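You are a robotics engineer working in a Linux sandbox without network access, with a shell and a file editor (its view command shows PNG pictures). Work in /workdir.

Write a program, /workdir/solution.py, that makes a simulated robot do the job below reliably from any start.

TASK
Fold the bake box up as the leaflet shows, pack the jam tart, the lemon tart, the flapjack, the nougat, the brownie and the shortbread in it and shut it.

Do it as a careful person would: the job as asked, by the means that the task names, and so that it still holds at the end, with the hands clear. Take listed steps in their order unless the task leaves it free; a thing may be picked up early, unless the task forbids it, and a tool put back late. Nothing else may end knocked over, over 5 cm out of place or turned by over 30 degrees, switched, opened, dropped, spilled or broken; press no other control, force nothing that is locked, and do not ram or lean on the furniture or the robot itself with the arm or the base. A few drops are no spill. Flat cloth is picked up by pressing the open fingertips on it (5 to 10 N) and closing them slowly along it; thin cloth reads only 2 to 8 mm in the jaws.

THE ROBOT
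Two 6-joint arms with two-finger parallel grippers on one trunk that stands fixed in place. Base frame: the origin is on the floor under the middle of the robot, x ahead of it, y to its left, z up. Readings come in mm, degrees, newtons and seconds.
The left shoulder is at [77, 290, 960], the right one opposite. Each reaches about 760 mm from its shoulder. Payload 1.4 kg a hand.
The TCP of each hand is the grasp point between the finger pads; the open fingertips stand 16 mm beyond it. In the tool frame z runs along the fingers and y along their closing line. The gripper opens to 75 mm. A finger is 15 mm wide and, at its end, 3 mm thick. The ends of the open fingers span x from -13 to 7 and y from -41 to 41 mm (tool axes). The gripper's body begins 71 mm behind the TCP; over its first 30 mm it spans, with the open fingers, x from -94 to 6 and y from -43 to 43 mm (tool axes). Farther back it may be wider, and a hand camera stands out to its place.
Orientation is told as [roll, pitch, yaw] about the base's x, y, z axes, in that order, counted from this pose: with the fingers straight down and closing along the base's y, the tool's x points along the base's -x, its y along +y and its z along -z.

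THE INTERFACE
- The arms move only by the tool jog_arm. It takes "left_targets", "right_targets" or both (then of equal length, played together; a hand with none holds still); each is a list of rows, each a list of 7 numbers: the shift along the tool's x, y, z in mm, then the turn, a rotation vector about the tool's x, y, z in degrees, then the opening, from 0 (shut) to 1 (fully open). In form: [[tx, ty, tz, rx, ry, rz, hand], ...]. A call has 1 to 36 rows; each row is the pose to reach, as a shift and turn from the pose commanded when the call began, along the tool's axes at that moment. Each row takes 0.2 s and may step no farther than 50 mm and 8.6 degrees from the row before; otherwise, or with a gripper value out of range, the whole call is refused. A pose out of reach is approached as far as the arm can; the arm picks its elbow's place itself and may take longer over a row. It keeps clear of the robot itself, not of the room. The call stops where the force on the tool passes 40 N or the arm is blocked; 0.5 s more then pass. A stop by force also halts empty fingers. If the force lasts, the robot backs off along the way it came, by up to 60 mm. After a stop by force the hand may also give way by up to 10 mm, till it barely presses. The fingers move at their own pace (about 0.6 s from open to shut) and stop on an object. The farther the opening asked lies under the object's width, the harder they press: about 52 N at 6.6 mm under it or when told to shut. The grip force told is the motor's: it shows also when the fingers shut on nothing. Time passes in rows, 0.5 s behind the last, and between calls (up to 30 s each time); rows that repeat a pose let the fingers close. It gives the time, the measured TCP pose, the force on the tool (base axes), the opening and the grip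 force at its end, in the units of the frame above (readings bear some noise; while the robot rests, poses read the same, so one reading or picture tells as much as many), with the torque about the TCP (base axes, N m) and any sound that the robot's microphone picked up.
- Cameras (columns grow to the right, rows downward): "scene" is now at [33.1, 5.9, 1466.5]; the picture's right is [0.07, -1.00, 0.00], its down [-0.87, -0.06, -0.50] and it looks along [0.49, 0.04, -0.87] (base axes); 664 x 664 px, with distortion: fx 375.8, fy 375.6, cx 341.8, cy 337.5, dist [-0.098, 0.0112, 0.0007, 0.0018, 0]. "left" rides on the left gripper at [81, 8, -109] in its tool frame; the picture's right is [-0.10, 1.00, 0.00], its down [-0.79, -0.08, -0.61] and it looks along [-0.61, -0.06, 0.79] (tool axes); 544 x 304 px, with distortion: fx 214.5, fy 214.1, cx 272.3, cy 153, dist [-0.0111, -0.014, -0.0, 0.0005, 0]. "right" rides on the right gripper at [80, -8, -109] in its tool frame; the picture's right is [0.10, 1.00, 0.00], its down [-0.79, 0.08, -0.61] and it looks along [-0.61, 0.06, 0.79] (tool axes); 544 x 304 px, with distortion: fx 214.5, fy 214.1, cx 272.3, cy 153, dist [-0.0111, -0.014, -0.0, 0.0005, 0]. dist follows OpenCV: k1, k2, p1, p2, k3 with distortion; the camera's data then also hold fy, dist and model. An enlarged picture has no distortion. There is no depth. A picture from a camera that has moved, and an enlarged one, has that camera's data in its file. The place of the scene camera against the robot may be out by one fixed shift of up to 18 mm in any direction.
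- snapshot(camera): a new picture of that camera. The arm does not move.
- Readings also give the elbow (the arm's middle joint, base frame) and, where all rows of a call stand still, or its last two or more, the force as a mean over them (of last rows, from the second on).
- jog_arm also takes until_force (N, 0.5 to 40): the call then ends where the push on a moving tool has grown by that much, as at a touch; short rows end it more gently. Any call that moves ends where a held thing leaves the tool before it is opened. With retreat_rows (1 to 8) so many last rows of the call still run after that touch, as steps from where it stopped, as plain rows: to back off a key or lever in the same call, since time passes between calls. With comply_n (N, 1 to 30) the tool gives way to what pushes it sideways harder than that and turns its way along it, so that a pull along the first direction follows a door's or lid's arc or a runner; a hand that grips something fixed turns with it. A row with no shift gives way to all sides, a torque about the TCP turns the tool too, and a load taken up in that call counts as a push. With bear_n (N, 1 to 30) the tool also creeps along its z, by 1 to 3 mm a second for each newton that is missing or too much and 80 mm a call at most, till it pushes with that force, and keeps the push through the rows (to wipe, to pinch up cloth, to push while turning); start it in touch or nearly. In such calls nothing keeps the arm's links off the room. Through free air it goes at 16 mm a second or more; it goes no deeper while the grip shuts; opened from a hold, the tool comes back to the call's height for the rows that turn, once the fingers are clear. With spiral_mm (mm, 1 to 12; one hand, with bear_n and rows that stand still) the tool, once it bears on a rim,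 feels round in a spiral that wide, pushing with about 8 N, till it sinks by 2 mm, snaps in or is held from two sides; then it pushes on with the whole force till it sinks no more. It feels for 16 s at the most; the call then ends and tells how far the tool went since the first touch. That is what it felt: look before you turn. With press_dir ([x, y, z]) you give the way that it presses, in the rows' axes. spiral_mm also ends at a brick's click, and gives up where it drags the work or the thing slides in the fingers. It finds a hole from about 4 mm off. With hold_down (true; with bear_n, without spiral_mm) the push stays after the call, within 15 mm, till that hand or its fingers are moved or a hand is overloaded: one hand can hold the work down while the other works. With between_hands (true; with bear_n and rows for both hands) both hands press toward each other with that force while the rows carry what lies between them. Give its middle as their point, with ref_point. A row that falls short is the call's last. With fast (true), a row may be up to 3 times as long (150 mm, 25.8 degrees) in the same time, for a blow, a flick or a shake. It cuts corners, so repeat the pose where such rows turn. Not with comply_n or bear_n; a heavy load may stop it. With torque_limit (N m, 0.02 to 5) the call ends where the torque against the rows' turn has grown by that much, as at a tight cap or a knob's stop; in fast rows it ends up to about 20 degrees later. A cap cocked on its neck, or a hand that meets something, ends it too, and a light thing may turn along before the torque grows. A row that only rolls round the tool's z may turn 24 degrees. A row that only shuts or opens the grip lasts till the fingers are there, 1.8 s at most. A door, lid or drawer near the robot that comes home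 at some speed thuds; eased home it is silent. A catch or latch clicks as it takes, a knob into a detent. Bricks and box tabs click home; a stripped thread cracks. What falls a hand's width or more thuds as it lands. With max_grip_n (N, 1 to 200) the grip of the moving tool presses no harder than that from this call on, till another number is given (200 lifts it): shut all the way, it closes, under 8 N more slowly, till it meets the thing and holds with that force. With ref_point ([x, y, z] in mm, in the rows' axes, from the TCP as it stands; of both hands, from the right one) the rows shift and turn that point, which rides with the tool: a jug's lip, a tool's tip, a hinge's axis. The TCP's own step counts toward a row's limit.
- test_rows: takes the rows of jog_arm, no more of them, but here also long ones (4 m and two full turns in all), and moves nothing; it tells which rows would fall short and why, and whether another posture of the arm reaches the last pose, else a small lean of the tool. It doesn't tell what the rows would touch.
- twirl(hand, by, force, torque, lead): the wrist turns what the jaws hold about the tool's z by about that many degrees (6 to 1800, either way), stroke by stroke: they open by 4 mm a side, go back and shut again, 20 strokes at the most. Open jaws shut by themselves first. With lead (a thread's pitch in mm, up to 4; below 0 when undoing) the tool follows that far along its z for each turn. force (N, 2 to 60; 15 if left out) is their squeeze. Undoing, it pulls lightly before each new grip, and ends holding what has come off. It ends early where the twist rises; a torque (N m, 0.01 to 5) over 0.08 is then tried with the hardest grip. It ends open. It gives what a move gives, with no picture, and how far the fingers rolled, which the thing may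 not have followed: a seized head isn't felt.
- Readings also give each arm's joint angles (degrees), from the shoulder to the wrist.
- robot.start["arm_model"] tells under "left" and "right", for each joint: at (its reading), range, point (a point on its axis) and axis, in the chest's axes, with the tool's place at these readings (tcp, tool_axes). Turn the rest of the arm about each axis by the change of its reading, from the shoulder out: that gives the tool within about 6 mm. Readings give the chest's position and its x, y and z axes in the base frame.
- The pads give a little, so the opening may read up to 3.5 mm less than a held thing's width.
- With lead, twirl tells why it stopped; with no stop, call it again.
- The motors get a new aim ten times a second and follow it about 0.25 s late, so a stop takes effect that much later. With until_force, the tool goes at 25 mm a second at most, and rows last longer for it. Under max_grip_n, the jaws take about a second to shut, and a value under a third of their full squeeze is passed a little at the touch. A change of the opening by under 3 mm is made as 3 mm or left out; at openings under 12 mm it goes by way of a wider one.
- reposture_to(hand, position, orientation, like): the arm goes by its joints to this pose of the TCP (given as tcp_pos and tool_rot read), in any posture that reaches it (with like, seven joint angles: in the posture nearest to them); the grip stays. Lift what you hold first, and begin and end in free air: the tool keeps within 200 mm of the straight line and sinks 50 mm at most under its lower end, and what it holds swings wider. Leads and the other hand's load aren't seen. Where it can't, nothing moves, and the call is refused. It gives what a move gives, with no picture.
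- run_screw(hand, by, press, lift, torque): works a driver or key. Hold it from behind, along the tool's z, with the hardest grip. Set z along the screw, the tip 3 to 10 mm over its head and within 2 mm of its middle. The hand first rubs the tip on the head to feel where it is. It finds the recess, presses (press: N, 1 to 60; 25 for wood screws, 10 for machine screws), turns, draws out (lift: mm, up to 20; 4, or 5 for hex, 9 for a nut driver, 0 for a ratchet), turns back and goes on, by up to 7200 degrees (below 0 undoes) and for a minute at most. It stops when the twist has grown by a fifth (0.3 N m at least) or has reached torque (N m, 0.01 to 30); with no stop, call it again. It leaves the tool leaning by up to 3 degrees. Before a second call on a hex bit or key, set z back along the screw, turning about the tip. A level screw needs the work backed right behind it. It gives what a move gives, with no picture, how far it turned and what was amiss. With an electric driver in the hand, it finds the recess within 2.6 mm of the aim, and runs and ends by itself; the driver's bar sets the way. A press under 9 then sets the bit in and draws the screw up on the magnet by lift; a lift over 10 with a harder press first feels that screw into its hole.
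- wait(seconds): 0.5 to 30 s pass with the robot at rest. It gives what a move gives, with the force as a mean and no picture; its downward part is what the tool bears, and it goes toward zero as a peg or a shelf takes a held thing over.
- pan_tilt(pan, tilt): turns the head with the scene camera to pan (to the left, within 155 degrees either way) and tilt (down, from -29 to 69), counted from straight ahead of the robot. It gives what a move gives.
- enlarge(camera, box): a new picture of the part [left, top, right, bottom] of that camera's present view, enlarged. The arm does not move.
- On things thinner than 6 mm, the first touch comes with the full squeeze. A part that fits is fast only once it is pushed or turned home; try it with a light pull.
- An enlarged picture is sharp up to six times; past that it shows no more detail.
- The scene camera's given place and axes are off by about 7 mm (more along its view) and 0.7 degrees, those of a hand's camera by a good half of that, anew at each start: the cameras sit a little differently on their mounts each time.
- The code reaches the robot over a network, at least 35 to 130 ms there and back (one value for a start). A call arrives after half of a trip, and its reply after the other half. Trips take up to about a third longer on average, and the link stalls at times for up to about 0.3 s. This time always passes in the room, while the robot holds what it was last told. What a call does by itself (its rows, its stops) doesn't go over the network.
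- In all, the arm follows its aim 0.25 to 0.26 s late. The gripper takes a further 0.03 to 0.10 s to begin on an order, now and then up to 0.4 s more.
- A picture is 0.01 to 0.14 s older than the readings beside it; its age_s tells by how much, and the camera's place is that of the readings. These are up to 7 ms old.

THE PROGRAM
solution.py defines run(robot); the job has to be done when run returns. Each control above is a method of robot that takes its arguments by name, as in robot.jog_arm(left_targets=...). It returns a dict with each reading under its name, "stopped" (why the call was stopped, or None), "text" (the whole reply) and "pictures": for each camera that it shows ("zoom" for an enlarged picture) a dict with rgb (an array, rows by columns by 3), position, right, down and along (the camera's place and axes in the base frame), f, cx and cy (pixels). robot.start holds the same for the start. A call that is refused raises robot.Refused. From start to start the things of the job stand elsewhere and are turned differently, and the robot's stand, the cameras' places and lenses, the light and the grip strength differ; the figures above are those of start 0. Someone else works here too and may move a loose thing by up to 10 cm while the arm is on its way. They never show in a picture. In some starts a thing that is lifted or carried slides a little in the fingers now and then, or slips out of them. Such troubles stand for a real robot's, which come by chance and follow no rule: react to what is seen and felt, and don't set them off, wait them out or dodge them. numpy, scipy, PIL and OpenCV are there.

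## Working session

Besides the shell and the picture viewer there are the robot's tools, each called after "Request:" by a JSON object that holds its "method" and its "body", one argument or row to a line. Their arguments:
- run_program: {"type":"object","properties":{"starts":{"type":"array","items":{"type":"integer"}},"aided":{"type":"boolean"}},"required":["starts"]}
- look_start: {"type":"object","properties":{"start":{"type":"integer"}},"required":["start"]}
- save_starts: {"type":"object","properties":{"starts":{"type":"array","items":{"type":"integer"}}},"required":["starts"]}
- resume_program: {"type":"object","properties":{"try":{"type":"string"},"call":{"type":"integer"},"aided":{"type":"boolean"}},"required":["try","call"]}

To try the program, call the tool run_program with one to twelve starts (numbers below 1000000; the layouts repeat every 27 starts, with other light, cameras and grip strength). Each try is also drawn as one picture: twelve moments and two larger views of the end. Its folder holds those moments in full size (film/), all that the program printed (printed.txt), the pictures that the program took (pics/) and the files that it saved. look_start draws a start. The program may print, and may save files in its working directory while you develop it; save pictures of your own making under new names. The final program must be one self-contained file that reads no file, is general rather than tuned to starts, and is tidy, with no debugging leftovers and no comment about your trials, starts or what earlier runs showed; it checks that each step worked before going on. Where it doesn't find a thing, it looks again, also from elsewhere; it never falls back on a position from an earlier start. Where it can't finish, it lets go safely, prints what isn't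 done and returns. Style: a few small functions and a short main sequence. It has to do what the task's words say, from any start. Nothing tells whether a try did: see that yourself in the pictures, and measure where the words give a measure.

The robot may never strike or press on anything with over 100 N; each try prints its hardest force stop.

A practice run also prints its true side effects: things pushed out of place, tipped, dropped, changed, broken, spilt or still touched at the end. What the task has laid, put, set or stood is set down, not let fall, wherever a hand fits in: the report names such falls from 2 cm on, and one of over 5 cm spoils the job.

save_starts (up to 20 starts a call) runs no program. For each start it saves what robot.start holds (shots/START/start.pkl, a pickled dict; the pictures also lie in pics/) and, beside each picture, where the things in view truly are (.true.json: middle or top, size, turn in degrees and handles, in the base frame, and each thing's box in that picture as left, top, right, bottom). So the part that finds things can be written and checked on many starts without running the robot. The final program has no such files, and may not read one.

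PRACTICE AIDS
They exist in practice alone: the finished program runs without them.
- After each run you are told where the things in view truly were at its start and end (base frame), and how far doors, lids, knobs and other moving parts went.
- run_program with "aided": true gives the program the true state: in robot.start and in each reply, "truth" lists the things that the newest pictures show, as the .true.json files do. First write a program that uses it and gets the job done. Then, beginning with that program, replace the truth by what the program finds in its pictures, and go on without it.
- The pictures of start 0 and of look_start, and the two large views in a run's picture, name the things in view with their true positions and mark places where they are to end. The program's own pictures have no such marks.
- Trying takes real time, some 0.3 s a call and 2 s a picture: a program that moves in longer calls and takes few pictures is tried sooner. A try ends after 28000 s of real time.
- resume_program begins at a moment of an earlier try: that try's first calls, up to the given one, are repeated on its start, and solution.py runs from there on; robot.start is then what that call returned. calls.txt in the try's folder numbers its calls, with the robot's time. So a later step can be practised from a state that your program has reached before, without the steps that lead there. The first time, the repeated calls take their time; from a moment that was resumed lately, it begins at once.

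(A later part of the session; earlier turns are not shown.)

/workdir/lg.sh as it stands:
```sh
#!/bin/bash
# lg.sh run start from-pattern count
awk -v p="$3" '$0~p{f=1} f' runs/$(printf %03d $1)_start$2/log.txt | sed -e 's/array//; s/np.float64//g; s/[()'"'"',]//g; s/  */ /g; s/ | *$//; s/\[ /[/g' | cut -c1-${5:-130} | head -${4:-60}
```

```bash
cd /workdir; for s in 28 30 36 38; do echo "--- $s"; ./lg.sh 65 $s ' rolled' 8 130; done; for d in runs/064_*; do s=${d##*start}; echo "--- $s"; ./lg.sh 64 $s ' rolled' 6 130; done
```

```text
--- 28
1051 #396 rolled | LFE 92 IW 15 WT 91 FW 79 RFE 92 g 44.3 f 1
1055 #397 down | LFE 90 IW 48 WT 97 FW 88 RFE 90 g 38.5 f 0
1061 #398 squeezed | IW 110 WT 70 FW 90 g 8.6 f 43
1086 #409 survey57 0.86 [-9 0 0] z0.0 t0.0 FW=81 WT=141 | IW 107 RS 91 
1086 #409 == fold_flap right lid wing 86
1086 #409 plan 25 left -1 0 0 None
1102 #412 look58 1.00 [-8 -1 0] z-0.7 t0.6 RLW=0
1116 #416 stroke 30.0/30.0 chord 62.5 | RLW 10 g 54.4 f 0
--- 30
968 #373 rolled | RFE 92 FW 86 WT 85 IW 16 g 44.6 f 2
973 #374 down | RFE 90 FW 90 WT 97 IW 38 LFE 90 g 40.8 f 29
975 #375 STOP stopped in row 4 right hand: the held thing left the tool; the commanded pose is now the | IW 55 [342 228 -14 0] g 3
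983 #377 squeezed | WT 71 IW 109 BW -2 [342 234 -14 1] g 8.4 f 52
1012 #391 survey51 0.87 [16 -5 0] z0.0 t0.0 FW=72 WT=72 | RS 88 WT 69 BW -0 LS 89 [321 194 -14 0] 
1012 #391 TROUBLE the front wall does not stay folded
1025 #397 survey52 0.89 [16 -4 0] z0.0 t0.0 FW=72 WT=73
1025 #397 == roll_front
--- 36
933 #362 rolled | FW 85 WT 89 IW 25 g 43.9 f 1
937 #363 down | FW 88 WT 97 IW 40 g 39.9 f 15
943 #364 squeezed | FW 90 WT 72 IW 108 g 8.6 f 41
 heard: click click
955 #368 == fold_flap right lid wing 86 | WT 94 IW 85 
966 #371 plan 25 left -1 0 0 None | RS 90 
972 #374 look50 0.99 [7 -5 -1] z0.7 t0.7 RLW=0
985 #378 stroke 29.3/30.0 chord 62.0 | RLW 4 [349 161 3 0] g 55.4 f 0
--- 38
981 #372 rolled | WT 45 FW 91 LFE 94 RFE 93 g 49.7 f 30
985 #373 down | IW 12 WT 91 FW 68 LFE 88 RFE 88 g 49.8 f 30
992 #374 squeezed | WT 94 FW 63 g 49.6 f 50
995 #375 TROUBLE the inner wall does not go down | IW 0 WT 54 FW 51 LFE 84 
1010 #384 survey51 0.94 [-1 -2 0] z0.0 t0.0 FW=51 WT=55
1010 #384 == roll_front
1010 #384 plan 25 right -1 0 16 0 100 0 0
1021 #387 look52 0.89 [-3 -1 0] z0.7 t0.4
--- 0
1015 #352 rolled | g 44.7 f 0
1019 #353 down | g 36.9 f 0
1025 #354 squeezed | g 0.0 f 40
1028 #355 TROUBLE the inner wall does not go down
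1042 #364 survey61 0.72 [-6 -2 0] z0.0 t0.1 FW=1 WT=43
1042 #364 == roll_front
--- 18
--- 19
--- 2
1422 #469 rolled | LFE 76 FW 14 WT 53 RFE 79 g 44.0 f 0
1425 #470 down | LFE 78 FW 31 WT 61 IW 4 g 40.0 f 14
1432 #471 squeezed | LFE 89 FW 85 WT 6 IW -2 RFE 89 g 2.4 f 44
1434 #472 TROUBLE the inner wall does not go down | LFE 78 FW 45 WT 32 IW 2 
1448 #481 survey79 0.72 [-10 7 1] z0.0 t0.0 FW=47 WT=89 | LS 81 RS 83 
1448 #481 == roll_front
--- 21
--- 24
1272 #439 rolled | FW 90 WT 63 LFE 95 g 45.9 f 0
1276 #440 down | FW 72 WT 94 IW 13 LFE 89 LS 90 g 38.1 f 6
1283 #441 squeezed | WT 98 IW 7 g 0.0 f 40
1286 #442 TROUBLE the inner wall does not go down | FW 68 WT 67 IW 3 
1301 #451 survey71 0.76 [-1 2 0] z0.0 t0.0 FW=56 WT=51 | LS 88 
1301 #451 == roll_front
--- 4
--- 6
```

```bash
cd /workdir; cat src/c_see.py src/c_view.py src/c_seefood.py
```

```text
def edge_table():
    """Points along the panels' edges and slots: their panel, place and way out, and whether the card is cut there."""
    rows = []
    slots = [np.array([(u, -66.7), (u + 35, -66.7), (u + 35, -71.6), (u, -71.6)]) for u in (-68, 33)]
    for index, outline in [(i, panel[3]) for i, panel in enumerate(PANELS.values())] + [(0, slot) for slot in slots]:
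        for a, b in zip(outline, np.roll(outline, -1, 0)):
            count, out = int(np.linalg.norm(b - a) / 6), unit(np.array([b[1] - a[1], a[0] - b[0]]))
            for point in a + np.outer((np.arange(count) + 0.5) / max(count, 1), b - a):
                beyond = [i for i, panel in enumerate(PANELS.values())
                          if cv2.pointPolygonTest(panel[3].astype('f4'), point + out, False) > 0]
                rows.append((index, (*point, 0), (*out, 0), beyond in ([], [index]), beyond == [index]))
    return [np.array(column) for column in zip(*rows)]


EDGE_PANEL, EDGE_POINT, EDGE_OUT, EDGE_CUT, EDGE_SLOT = edge_table()
CONVEX = [ConvexHull(panel[3]).equations for panel in PANELS.values()]


def on_panels(names):
    return np.array([name in names for name in PANELS])[EDGE_PANEL]


def edges(box):
    """The edge points of the box, their ways out and their panels' normals."""
    R, t = (np.array(x)[EDGE_PANEL] for x in zip(*map(box.frame, PANELS)))
    return (R @ EDGE_POINT[..., None])[..., 0] + t, (R @ EDGE_OUT[..., None])[..., 0], R[..., 2]


def first_hit(box, eye, points):
    """How far along the ray to each point the box is met: 1 at the point, infinite where it is missed."""
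    nearest = np.full(len(points), np.inf)
    for name, sides in zip(PANELS, CONVEX):
        R, t = box.frame(name)
        start, rays = (eye - t) @ R, (points - eye) @ R
        far = -start[2] / np.where(rays[:, 2] == 0, 1e-9, rays[:, 2])
        inside = ((start + far[:, None] * rays)[:, :2] @ sides[:, :2].T + sides[:, 2]).max(1) < 0.3
        nearest = np.where(inside & (far > 0), np.minimum(nearest, far), nearest)
    return nearest


SHADE = 0.35


class View:
    """A picture and its camera's true place. white is high on card and low on wood and cut edges."""

    def __init__(self, picture):
        self.picture, self.eye = picture, np.array(picture['position'], float)
        self.axes = np.array([picture['right'], picture['down'], picture['along']], float)
        self.rgb = gaussian_filter(picture['rgb'].astype('f4'), (0.7, 0.7, 0))
        self.white, self.shade = (self.rgb[..., 2] + 4) / (self.rgb[..., 0] + 35), -SHADE * np.log(self.rgb[..., 0] + 20)

    def moved(self, shift, R, pivot=0):
        """This view with its camera turned about the pivot and then shifted."""
        view = copy.copy(self)
        view.eye, view.axes = pivot + shift + R @ (self.eye - pivot), self.axes @ R.T
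        return view

    def along_with(self, old, new):
        """This view, moved as a box moves from its old place to its new one."""
        return self.moved(new.at(0, 0) - old.at(0, 0), turn(UP, new.place[2] - old.place[2]), old.at(0, 0))

    def depth(self, points):
        return (points - self.eye) @ self.axes[2]

    def project(self, points):
        x, y, z = np.moveaxis((points - self.eye) @ self.axes.T, -1, 0)
        x, y = np.clip([x, y] / np.maximum(z, 1), -1.7, 1.7)
        k1, k2, p1, p2, _ = self.picture.get('dist', np.zeros(5))
        r2, f = x * x + y * y, self.picture['f']
        k = 1 + k1 * r2 + k2 * r2 * r2
        x, y = x * k + 2 * p1 * x * y + p2 * (r2 + 2 * x * x), y * k + p1 * (r2 + 2 * y * y) + 2 * p2 * x * y
        return np.stack([x * f + self.picture['cx'], y * self.picture.get('fy', f) + self.picture['cy']], -1)

    def sample(self, pixels, layer='white'):
        return map_coordinates(getattr(self, layer), np.moveaxis(pixels[..., ::-1], -1, 0), order=1, cval=np.nan)

    def colours(self, grid):
        return cv2.remap(self.rgb, self.project(grid).astype('f4'), None, cv2.INTER_LINEAR)

    def blank_out(self, groups):
        """Leaves out what these groups of points cover."""
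        mask = np.zeros(self.white.shape, 'u1')
        for points in groups:
            if np.sum(self.depth(points) > 25) > 2:
                cv2.fillConvexPoly(mask, cv2.convexHull(self.project(points[self.depth(points) > 25]).astype('i4')), 1)
        self.white = np.where(cv2.dilate(mask, np.ones((11, 11))) > 0, np.nan, self.white)


class Borders:
    """The places where a view should show card ending: white card at a cut edge or against the table, or a steep face's shade."""

    def __init__(self, view, box, names=PANELS):
        points, outs, normals = edges(box)
        index = np.tile(np.nonzero(on_panels(names) & (view.depth(points) > 40) & np.isfinite(view.sample(view.project(points))))[0], 2)
        face = np.repeat([CARD / 2, -CARD / 2], len(index) // 2)
        points, outs, normals = points[index] + face[:, None] * normals[index], outs[index], normals[index]
        far = np.linalg.norm(points - view.eye, axis=1)[:, None]
        rays, pixel = (points - view.eye) / far, far / view.picture['f']
        runs = np.cross(outs, normals)
        across = unit(np.cross(rays, runs))
        across *= np.sign(np.sum(across * (outs * -np.sum(rays * normals, 1)[:, None] + normals * np.sum(rays * outs, 1)[:, None]), 1)
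                          * face)[:, None]
        cut = EDGE_CUT[index] & (-np.sum(rays * outs, 1) * CARD > 1.2 * pixel[:, 0])
        facing = np.sum(rays * normals, 1) * face < 0
        inner, here, outer = first_hit(box, view.eye, np.vstack([points + k * across for k in (-3, 0, 4)])).reshape(3, -1)
        keep = np.isfinite(inner) & (np.minimum(inner, here) > 1 - 14 / far[:, 0])
        steep = facing & (normals[:, 2] * np.sign(face) < 0.85)
        keep &= np.where(EDGE_SLOT[index], face > 0, cut | steep | (facing & np.isinf(outer)))
        pixels = view.project(points)
        spacing = view.project(points + 6 * runs) - pixels + 1e-9
        keep &= index % np.ceil(4 / np.linalg.norm(spacing, axis=1)) == 0
        normals = unit(spacing)[:, ::-1] * [1, -1]
        normals *= np.sign(np.sum(normals * (view.project(points + across) - pixels), 1))[:, None]
        self.index, self.points, self.pixels, self.normals, self.steep, self.plain = (
            x[keep] for x in (index, points, pixels, normals, steep, cut | np.isinf(outer) | EDGE_SLOT[index]))
        lengths = np.clip(np.linalg.norm(spacing[keep], axis=1), 4, 12)
        crowd = np.maximum(0, 1 - cdist(self.pixels, self.pixels) / lengths[:, None]) * (self.normals @ self.normals.T > 0.7)
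        self.weights = lengths / 6 / crowd.sum(1)

    def slopes(self, view, box, pivot, creases):
        """By how many pixels the borders move with the box's place, the camera's pose and the creases' angles."""
        def about(axis, point):
            return np.radians(np.cross(axis, self.points - point))
        still = 0 * self.points
        moves = [still + X, still + Y, about(UP, box.at(0, 0))] + [still - a for a in np.eye(3)] + [about(-a, pivot) for a in np.eye(3)]
        for name in creases:
            middle, out, inward = box.crease(name)
            moves.append(about(np.cross(out, inward), middle) * on_panels(family(name))[self.index, None])
        return np.sum((view.project(self.points + moves) - self.pixels) * self.normals, -1).T

    def find(self, view, reach):
        """How far off the clearest drop in whiteness or shade lies, in pixels, and how clear it is; nan where hidden."""
        steps = np.arange(-reach - 1.5, reach + 1.6, 0.5)
        pixels, steps = self.pixels[:, None] + steps[:, None] * self.normals[:, None], steps[2:-2]
        profiles = np.array([view.sample(pixels) * self.plain[:, None], view.sample(pixels, 'shade') * self.steep[:, None]])
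        drops = (profiles[..., :-4] - profiles[..., 4:]).max(0)
        best = np.nan_to_num(drops * np.exp(-0.5 * (steps / (reach + 1)) ** 2))[:, 1:-1].argmax(1) + 1
        a, b, c = (drops[np.arange(len(best)), best + k] for k in (-1, 0, 1))
        return steps[best] + 0.25 * np.clip((a - c) / np.minimum(a - 2 * b + c, -1e-6), -2, 2), b + 0 * drops.sum(1)

    def evidence(self, view, reach=1.5):
        """For each border point in sight, its share of the picture's edges: counted against it where the picture shows none."""
        drops = self.find(view, reach)[1]
        return (self.weights * np.clip(drops / 0.04 - 1, np.where(EDGE_CUT[self.index] & self.plain, -1, -0.2), 1))[np.isfinite(drops)]


def edge_maps(view, radius):
    """For eight directions, how clearly the whiteness drops that way within the radius of each pixel."""
    slopes, disc = np.gradient(gaussian_filter(view.white, 0.8)), cv2.getStructuringElement(cv2.MORPH_ELLIPSE, (2 * radius + 1,) * 2)
    drops = [-2.5 * (np.cos(a) * slopes[1] + np.sin(a) * slopes[0]) - 1.5 * np.hypot(*slopes) for a in np.arange(8) * np.pi / 4]
    maps = [cv2.blur(cv2.dilate(np.clip(np.nan_to_num(drop) / 0.025 - 0.3, 0, 1).astype('f4'), disc), (radius | 1,) * 2) for drop in drops]
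    return np.pad(np.where(np.isnan(view.white), 0.4, maps), ((0, 0), (1, 1), (1, 1)), constant_values=0.4)


def likely_places(view, box, span, turn_span, names):
    """The box at the places near its own that fit the view, best first."""
    borders, step, middle = Borders(view, box, names), np.clip(span / 9, 3, 12), box.at(0, 0)
    maps = edge_maps(view, int(0.8 * step * view.picture['f'] / np.linalg.norm(middle - view.eye)) + 1)
    shifts, scores, places = level_grid(0, span, step).reshape(-1, 3), [], []
    for yaw in np.arange(-turn_span, turn_span + 0.1, step / 2.5):
        pixels = view.project((borders.points - middle) @ turn(UP, yaw).T + middle + shifts[:, None])
        column, row = np.moveaxis(np.clip(pixels + 1.5, 0, np.array(maps.shape[:0:-1]) - 1).astype(int), -1, 0)
        way = np.round((np.degrees(np.arctan2(*borders.normals.T[::-1])) - yaw) / 45).astype(int) % 8
        scores += list(maps[way, row, column].sum(1) - 2 * np.linalg.norm(shifts, axis=1) / span)
        places += list(box.place + shifts + yaw * UP)
    scores, places = np.array(scores), np.array(places)
    for _ in range(4):
        yield box.but(place=places[scores.argmax()])
        scores[np.linalg.norm((places - places[scores.argmax()]) * [1, 1, 2], axis=1) < 3.5 * step] = -np.inf


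def support(views, box, names=PANELS, reach=1.5):
    """The evidence of all the views for these panels' borders."""
    return np.concatenate([Borders(view, box, names).evidence(view, reach) for view in views])


def agreement(views, box, names=PANELS, reach=1.5):
    """The share of the borders in sight that the views confirm; near a half when hardly any are in sight."""
    evidence = support(views, box, names, reach)
    return 0.5 + 0.5 * evidence.sum() / (np.abs(evidence).sum() + 8)


def likely_angles(views, box, names):
    """The box with those angles of a chain of creases that fit the views, best first."""
    ranges = [np.arange(-45.0 if name in EARS else 0, 110, 3.3 * len(names)) for name in names]
    angles = np.array(list(itertools.product(*ranges)))
    options = [box.but(dict(zip(names, row))) for row in angles]
    scores = np.array([support(views, option, family(names[0]), 2.5 * len(names)).sum() for option in options])
    for _ in range(2 * len(names)):
        yield options[scores.argmax()]
        scores[np.abs(angles - angles[scores.argmax()]).max(1) < 12] = -np.inf


def refine(views, box, slack, loose=(), names=PANELS, reaches=(6, 6, 4, 2.5, 1.5)):
    """Fits the loose creases and, within their slack, the box's place and each camera's pose to the borders in the views."""
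    def state(x):
        poses, turns = x[3:len(slack)].reshape(-1, 2, 3), x[len(slack):]
        return ([view.moved(shift, spun(spin), pivot) for view, (shift, spin) in zip(views, poses)],
                box.but({name: box.angles[name] + by for name, by in zip(loose, turns)}, box.place + x[:3]))
    loose, pivot = sorted({*loose, *box.loose()}), box.at(0, 60)
    spread = np.r_[slack, [5] * len(loose)]
    x = 0 * spread
    for reach in reaches:
        (cameras, model), parts = state(x * spread), []
        for camera, own in zip(cameras, np.eye(len(views))):
            borders = Borders(camera, model, names)
            slopes, (offsets, drops) = borders.slopes(camera, model, pivot, loose), borders.find(camera, reach)
            parts.append((np.c_[slopes[:, :3], np.kron(own, slopes[:, 3:9]), slopes[:, 9:]] * spread,
                          np.nan_to_num(offsets), borders.weights * (drops > 0.04)))
        (slopes, offsets, weights), step = map(np.concatenate, zip(*parts)), 0 * x
        for _ in range(5):
            weighted = slopes.T * weights / (4 + (5 * (slopes @ step - offsets) / reach) ** 2)
            step = np.linalg.solve(weighted @ slopes + np.eye(len(x)), weighted @ offsets - x)
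        x += step
    return state(x * spread)


def match(views, box, slack, names=(), span=24, turn_span=6):
    """Fits the box to the views: first the panels that cannot have turned far, then the named creases."""
    def merit(fit):
        return support(*fit, steady).sum() - 10 * np.linalg.norm((fit[1].place - box.place)[:2]) / span
    steady = PANELS.keys() - {child for name in names for child in family(name)}
    fits = [refine(views[:1], guess, slack[:9], (), steady, (12, 8) * (span > 50) + (6, 6, 4, 2.5, 1.5))
            for guess in (box, *likely_places(views[0], box, span, turn_span, steady))]
    return match_creases(*refine(views, max(fits, key=merit)[1], slack, (), steady, (8, 6, 4, 2.5, 1.5)), slack, names)


def match_creases(views, box, slack, names):
    """Fits the named creases anew, whatever their angles were thought to be."""
    def merit(fit):
        return support(*fit).sum() - 0.1 * sum(abs(fit[1].angles[name] - box.angles[name]) for name in names)
    best = box
    for name in names:
        if PANELS[name][0] not in names:
            linked = [child for child in family(name) if child in names]
            guesses = [best, *likely_angles(views, best, linked)]
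            views, best = max((refine(views, guess, np.array(slack) / 2, linked, reaches=(5, 3, 1.5)) for guess in guesses), key=merit)
    return views, best


def level_grid(middle, span, step):
    offsets = np.arange(-span, span + 0.1, step)
    return middle + offsets[:, None, None] * X + offsets[:, None] * Y


def opened(mask, size):
    return cv2.morphologyEx(np.uint8(mask), cv2.MORPH_OPEN, np.ones((size, size)))


def filled(mask):
    """The convex hull of each patch of a mask."""
    hulls = [cv2.convexHull(patch) for patch in cv2.findContours(np.uint8(mask), cv2.RETR_EXTERNAL, cv2.CHAIN_APPROX_SIMPLE)[0]]
    return cv2.drawContours(np.zeros(mask.shape, 'u1'), hulls, -1, 1, -1) > 0


def depth_in(mask):
    """How far inside a mask of 4 mm cells each cell lies; below 0 outside it."""
    inside, outside = (np.minimum(cv2.distanceTransform(np.uint8(part), cv2.DIST_L2, 5), 250) for part in (mask, ~mask))
    return 4 * (inside - outside)


class TableMap:
    """The wooden top round the blank, and the other things on it."""

    def __init__(self, view, blank):
        self.grid = grid = level_grid((500, 100, TABLE), 700, 4)
        colours = np.log(cv2.GaussianBlur(view.colours(grid), (0, 0), 1) + 10)
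        warmth, light = colours[..., 0] - colours[..., 2], colours[..., 0]
        away = -depth_in(np.isfinite(first_hit(blank, view.eye, grid.reshape(-1, 3))).reshape(light.shape))
        ring = (away > 20) & (away < 70)
        free = opened((warmth > 0.35 * np.median(warmth[ring])) & (light > np.median(light[ring]) - 0.4) | (away < 14), 5)
        labels = cv2.connectedComponents(opened(free, 11))[1]
        self.top = depth_in(filled(labels == np.median(labels[away < 0])))
        self.things = depth_in(filled(opened((self.top > 20) & (free == 0) & np.isfinite(view.sample(view.project(grid))), 4)))

    def lookup(self, field, points):
        return map_coordinates(field, np.moveaxis(points - self.grid[0, 0, :2], -1, 0) / 4, order=1, cval=-99)

    def on_top(self, points):
        return self.lookup(self.top, points)

    def free(self, points, overhang):
        """Above 0 at the points (x, y) that are on the top, or nearly, and clear of the other things."""
        return self.lookup(np.minimum(self.top + overhang, -self.things - 25), points)


CAMERAS = ('scene',) + HANDS
SLACK = np.r_[20, 20, 6, 0, 0, 1, 0.1, 0.1, 0, np.tile([2.5, 2.5, 2.5, 0.3, 0.3, 0.3], 2)]
BOARD = [level_grid((x, y, 880), 55, 55) for x in (5, 115) for y in range(-385, 386, 110)]


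def mounted(view, mount):
    return view.moved(mount[:3], spun(mount[3:]), view.eye)


def match_camera(view, blank):
    """Fits a view to the blank, allowing for a camera that points some degrees off."""
    turned = [mounted(view, np.r_[0, 0, 0, spin @ view.axes]) for spin in level_grid(0, 4, 0.4).reshape(-1, 3)]
    turned.sort(key=lambda option: -support([option], blank, reach=3).sum())
    return max((match([option], blank, (10, 10, 2, 0, 0, 8, 0.7, 0.7, 0), (), 24, 4) for option in turned[:3]), key=lambda fit: agreement(*fit))


class Cameras:
    """Takes pictures. It knows how far each camera sits off its given place, and how to trim that while the arms are parked."""

    def __init__(self, arms):
        self.arms, self.robot, self.parked = arms, arms.robot, {}
        self.mounts, self.trims = ({camera: np.zeros(6) for camera in CAMERAS} for _ in range(2))

    def placed(self, camera, picture):
        """The view in a picture, without what the arms hide."""
        view = View(picture)
        if camera in HANDS:
            (p, R), pose = self.arms.read(camera), self.arms.pose(camera)
            view.in_tool = view.moved(-p, R.T, p)
            view.eye, view.axes = (getattr(mounted(view.in_tool, self.mounts[camera]).moved(pose.p, pose.R), key) for key in ('eye', 'axes'))
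        view.blank_out(sum((arm_parts(hand, self.arms.pose(hand))[:3 if hand == camera else None] for hand in HANDS), BOARD))
        return view

    def whole(self, camera):
        self.arms.wait(0.5)
        return self.placed(camera, self.robot.snapshot(camera=camera)['pictures'][camera])

    def enlarged(self, camera, points):
        """The view of these points from the head or a parked hand."""
        pixels, size = self.parked[camera].project(points), np.array(self.parked[camera].white.shape[::-1])
        corner = np.clip(pixels.min(0) - 5, 0, size - 60)
        frame = np.r_[corner, np.clip(pixels.max(0) + 5, corner + 50, size - 1)].astype(int).tolist()
        return mounted(self.placed(camera, self.robot.enlarge(camera=camera, box=frame)['pictures']['zoom']), self.trims[camera])

    def watch(self, box, cameras=CAMERAS):
        """Enlarged views of the box."""
        self.arms.wait(0.5)
        points = np.vstack([box.footprint() + 30 * way for way in (X, -X, Y, -Y, UP)])
        return [self.enlarged(camera, points) for camera in cameras]

    def align(self, blank):
        """Trims the parked cameras until they show the blank at its true place."""
        for camera in CAMERAS:
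            self.parked[camera], self.trims[camera] = self.whole(camera), np.zeros(6)
            view, = self.watch(blank, [camera])
            (seen,), there = match_camera(view, blank)
            keep('align', [view], blank, [seen], there, ())
            if agreement([seen], there) < 0.7:
                raise Trouble('the blank has been moved')
            seen = seen.along_with(there, blank)
            self.trims[camera] = np.r_[seen.eye - view.eye, spin_of(seen.axes.T @ view.axes)]
            self.parked[camera] = mounted(self.parked[camera], self.trims[camera])


def overviews(hand, box):
    """Varied poses from which a hand's camera has the whole blank in view."""
    idle = arm_balls(other(hand), [PARKED[other(hand)]])
    for roll, lean, v in ((-75, 0, 100), (-20, 20, 20), (25, -10, 100), (80, 10, 20)):
        target, options = box.at(0, v), []
        azimuth = np.degrees(np.arctan2(*(target - SHOULDER[hand])[1::-1]))
        for tilt, far, share in itertools.product(range(-30, 41, 10), range(300, 520, 40), (1, 0.6)):
            pose = Pose(target, aim(azimuth, tilt, share * roll), 75, tool_point=[80 - 0.61 * far, 0, 0.79 * far - 109]).shifted(0 * UP)
            room = min(reach(hand, [pose]), pose.hull()[:, 2].min() - TABLE - 60, 600 - pose.hull()[:, 0].max(),
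                       clearance(arm_balls(hand, [pose]), idle) - 60, 14)
            options.append((5 * room - far / 10 - 0.3 * abs(tilt - lean) + 20 * share, pose))
        yield max(options, key=lambda option: option[0])[1]


APEXES = np.array([[5, -39.2, 16], [5, 39.2, 16]])


def fingertips(views):
    """Where the open fingers end in a hand's pictures: they alone are dark in all of them."""
    light = np.max([view.rgb[..., 0] for view in views], 0)
    tips = []
    for corner in views[0].in_tool.project(APEXES).astype(int) - 32:
        patch = cv2.resize(light[corner[1]:, corner[0]:][:64, :64], None, fx=4, fy=4)
        rows, columns = np.nonzero(patch < (np.percentile(patch, 2) + np.median(patch)) / 2)
        tips.append(corner + np.array([columns[rows < rows.min() + 6].mean(), rows.min() - 2]) / 4 - 0.375)
    return np.array(tips)


def sightings(cameras, box):
    """Views of the blank from several poses of each hand, with the hand and its joints' readings."""
    for hand in HANDS:
        for pose in overviews(hand, box):
            cameras.arms.travel(hand, pose)
            yield cameras.whole(hand), hand, cameras.arms.joints(hand) - cameras.arms.zero[hand]
        cameras.arms.park(hand)


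def calibration(sights, box):
    """The blank at its true place, and for each hand the joints' zero errors and the camera's mount."""
    tips = {hand: fingertips([view for view, h, _ in sights if h == hand]) for hand in HANDS}
    spread = np.r_[15, 15, 1, np.tile([1.2, 1.5, 1.5, 2.5, 2, 2.5, 6, 6, 6, 0.4, 0.4, 0.4], 2)]

    def unpacked(x):
        return box.but(place=box.place + x[:3]), dict(zip(HANDS, x[3:].reshape(2, 2, 6)))

    def expected(errors, view, hand, joints):
        return mounted(view.in_tool, errors[hand][1]).moved(*forward(hand, joints + errors[hand][0]))

    def misfit(x):
        (blank, errors), terms = unpacked(x), [x / spread]
        for sight, seen, there in fits:
            told, true = expected(errors, *sight), seen.along_with(there, blank)
            terms += [(true.eye - told.eye + 100 * (true.axes[2] - told.axes[2])) / 2, spin_of(true.axes.T @ told.axes) / 0.5]
        return np.concatenate(terms + [(mounted(view.in_tool, errors[h][1]).project(APEXES) - tips[h]).ravel() / 1.4 for view, h, _ in sights])
    x, fits = np.zeros(27), []
    for span in (72, 54, 24):
        x = least_squares(misfit, x, x_scale=spread, loss='cauchy', f_scale=3).x
        (blank, errors), fits = unpacked(x), []
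        for sight in sights:
            view = expected(errors, *sight)
            view.white = sight[0].white
            seen, there = match([view], blank, np.array([30, 30, 6, 0, 0, 20, 4, 4, 0]) * span / 72, (), span, span / 6)
            fits += [(sight, *seen, there)] * int(agreement(seen, there) > 0.78)
    if min(sum(sight[1] == hand for sight, _, _ in fits) for hand in HANDS) < 2:
        raise Trouble('a hand camera does not see the blank')
    x = least_squares(misfit, x, x_scale=spread, loss='cauchy', f_scale=3).x
    note('cal %s rms %.2f' % (len(fits), np.sqrt(np.mean(misfit(x)[27:] ** 2))))
    return unpacked(x)


class Pastry(NamedTuple):
    length: float
    width: float
    height: float
    colour: tuple
    slot: tuple


FOOD = {'jam tart': Pastry(42, 41, 17, (167, 6, 24), (-49, 29)), 'lemon tart': Pastry(42, 41, 17, (235, 191, 30), (49, 29)),
        'flapjack': Pastry(42, 36, 18, (200, 139, 51), (-49, -27)), 'nougat': Pastry(40, 30, 20, (234, 149, 160), (0, 30)),
        'brownie': Pastry(38, 38, 20, (108, 62, 31), (49, -27)), 'shortbread': Pastry(44, 28, 17, (226, 199, 136), (0, -24))}
TRAY, WOOD = TABLE + 4, np.array([201, 162, 106])


def balanced(view):
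    """The view with its colours as logarithms, in the light in which the table's wood has its usual colour."""
    view, colours = copy.copy(view), view.colours(level_grid((450, 0, TABLE), 350, 10)[14:-14])
    light = np.percentile(np.vstack([colours[colours[..., 0] > 1.25 * colours[..., 2] + 9], WOOD]), 60, axis=0) / WOOD
    view.rgb = np.log(view.rgb / light + 40).astype('f4')
    return view


def unlikeness(shades, name):
    """How far these shades are from a pastry's colour. The tarts' fillings may shine."""
    shines = (-25, 0, 25, 55) if 'tart' in name else [0]
    off = np.array([shades - np.log(np.clip(np.add(FOOD[name].colour, shine), 0, 255) + 40) for shine in shines])
    return np.linalg.norm(off - 0.6 * off.mean(-1, keepdims=True), axis=-1).min(0) * (0.8 if 'tart' in name else 1)


def find_food(view, allowed, before):
    """The spots of the pastries in sight: each is a lone patch with its colour and outline, most likely where it was before."""
    view, grid, fits, spots = balanced(view), level_grid((450, 0, TRAY + 18), 450, 3), [], {}
    shades = view.colours(grid)
    smooth = cv2.blur(shades, (5, 5)) + 0 * view.sample(view.project(grid))[..., None]
    steps = [np.roll(smooth, np.rint(11 * polar(X, Y, angle)[:2]).astype(int), (0, 1)) for angle in range(0, 360, 15)] - smooth
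    apart = np.nan_to_num(np.sort(np.sum(steps * unit(np.nansum(steps, 0) + 1e-6), -1), 0)[[3, 13]].min(0), nan=-1)
    for name in FOOD:
        scores = np.minimum(2 * apart, 0.35 + 0.1 * apart) - cv2.blur(unlikeness(shades, name), (7, 7)) - 9 * (allowed(grid[..., :2]) < 0)
        for _ in range(4):
            near = grid.reshape(-1, 3)[scores.argmax()]
            scores[np.linalg.norm(grid - near, axis=2) < 30] = -9
            score, spot = fit_pastry(view, name, near, 12)
            fits.append((score + np.interp(np.linalg.norm((spot - before[name])[:2]), [10, 30, 120, 160], [0.1, 0, 0, -0.1]) if name in before else score, spot, name))
    for score, spot, name in sorted(fits, key=lambda fit: -fit[0]):
        if score > 0 and name not in spots and all(np.linalg.norm((spot - taken)[:2]) > 24 for taken in spots.values()):
            spots[name] = spot
    return spots


def fit_pastry(view, name, near, span):
    """The spot (x, y, z of its foot, yaw) at which a pastry's outline fits the view best, after a score that is above 0 if it is there."""
    length, width, height = FOOD[name][:3]
    foot, round_ = np.array([*near[:2], TRAY]), 'tart' in name
    corners = np.array([width / 2 * polar(X, Y, angle) for angle in range(0, 360, 45)] if round_
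                       else list(itertools.product((-length / 2, length / 2), (-width / 2, width / 2), [0])))
    shifts, fits = level_grid(0, span, 1.5).reshape(-1, 1, 3), []
    unlike = unlikeness(view.colours(level_grid(foot + height * UP, 8, 4).reshape(-1, 3) + shifts), name).mean(1)
    for yaw in range(0, 1 if round_ else 180, 5):
        low = foot + corners @ turn(UP, yaw).T
        high = view.eye + (low + height * UP - view.eye) * (view.eye[2] - TRAY) / (view.eye[2] - TRAY - height)
        outline = np.vstack([low, high])[ConvexHull(np.vstack([low, high])[:, :2]).vertices]
        runs = np.repeat(np.roll(outline, -1, 0) - outline, 5, 0)
        points = np.repeat(outline, 5, 0) + runs * np.tile(np.arange(0.1, 1, 0.2), len(outline))[:, None] + shifts
        inner, outer = (view.colours(points + k * unit(np.cross(runs, UP))) for k in (-2, 2))
        scores = np.average(np.sqrt(np.minimum(np.linalg.norm(inner - outer, axis=2), 0.8)), 1, np.linalg.norm(runs, axis=1)) - 0.3 * unlike
        fits.append((scores.max() - unlike[scores.argmax()] - 0.25, *(foot + shifts[scores.argmax(), 0]), yaw))
    return max(fits)[0], np.array(max(fits)[1:])
```

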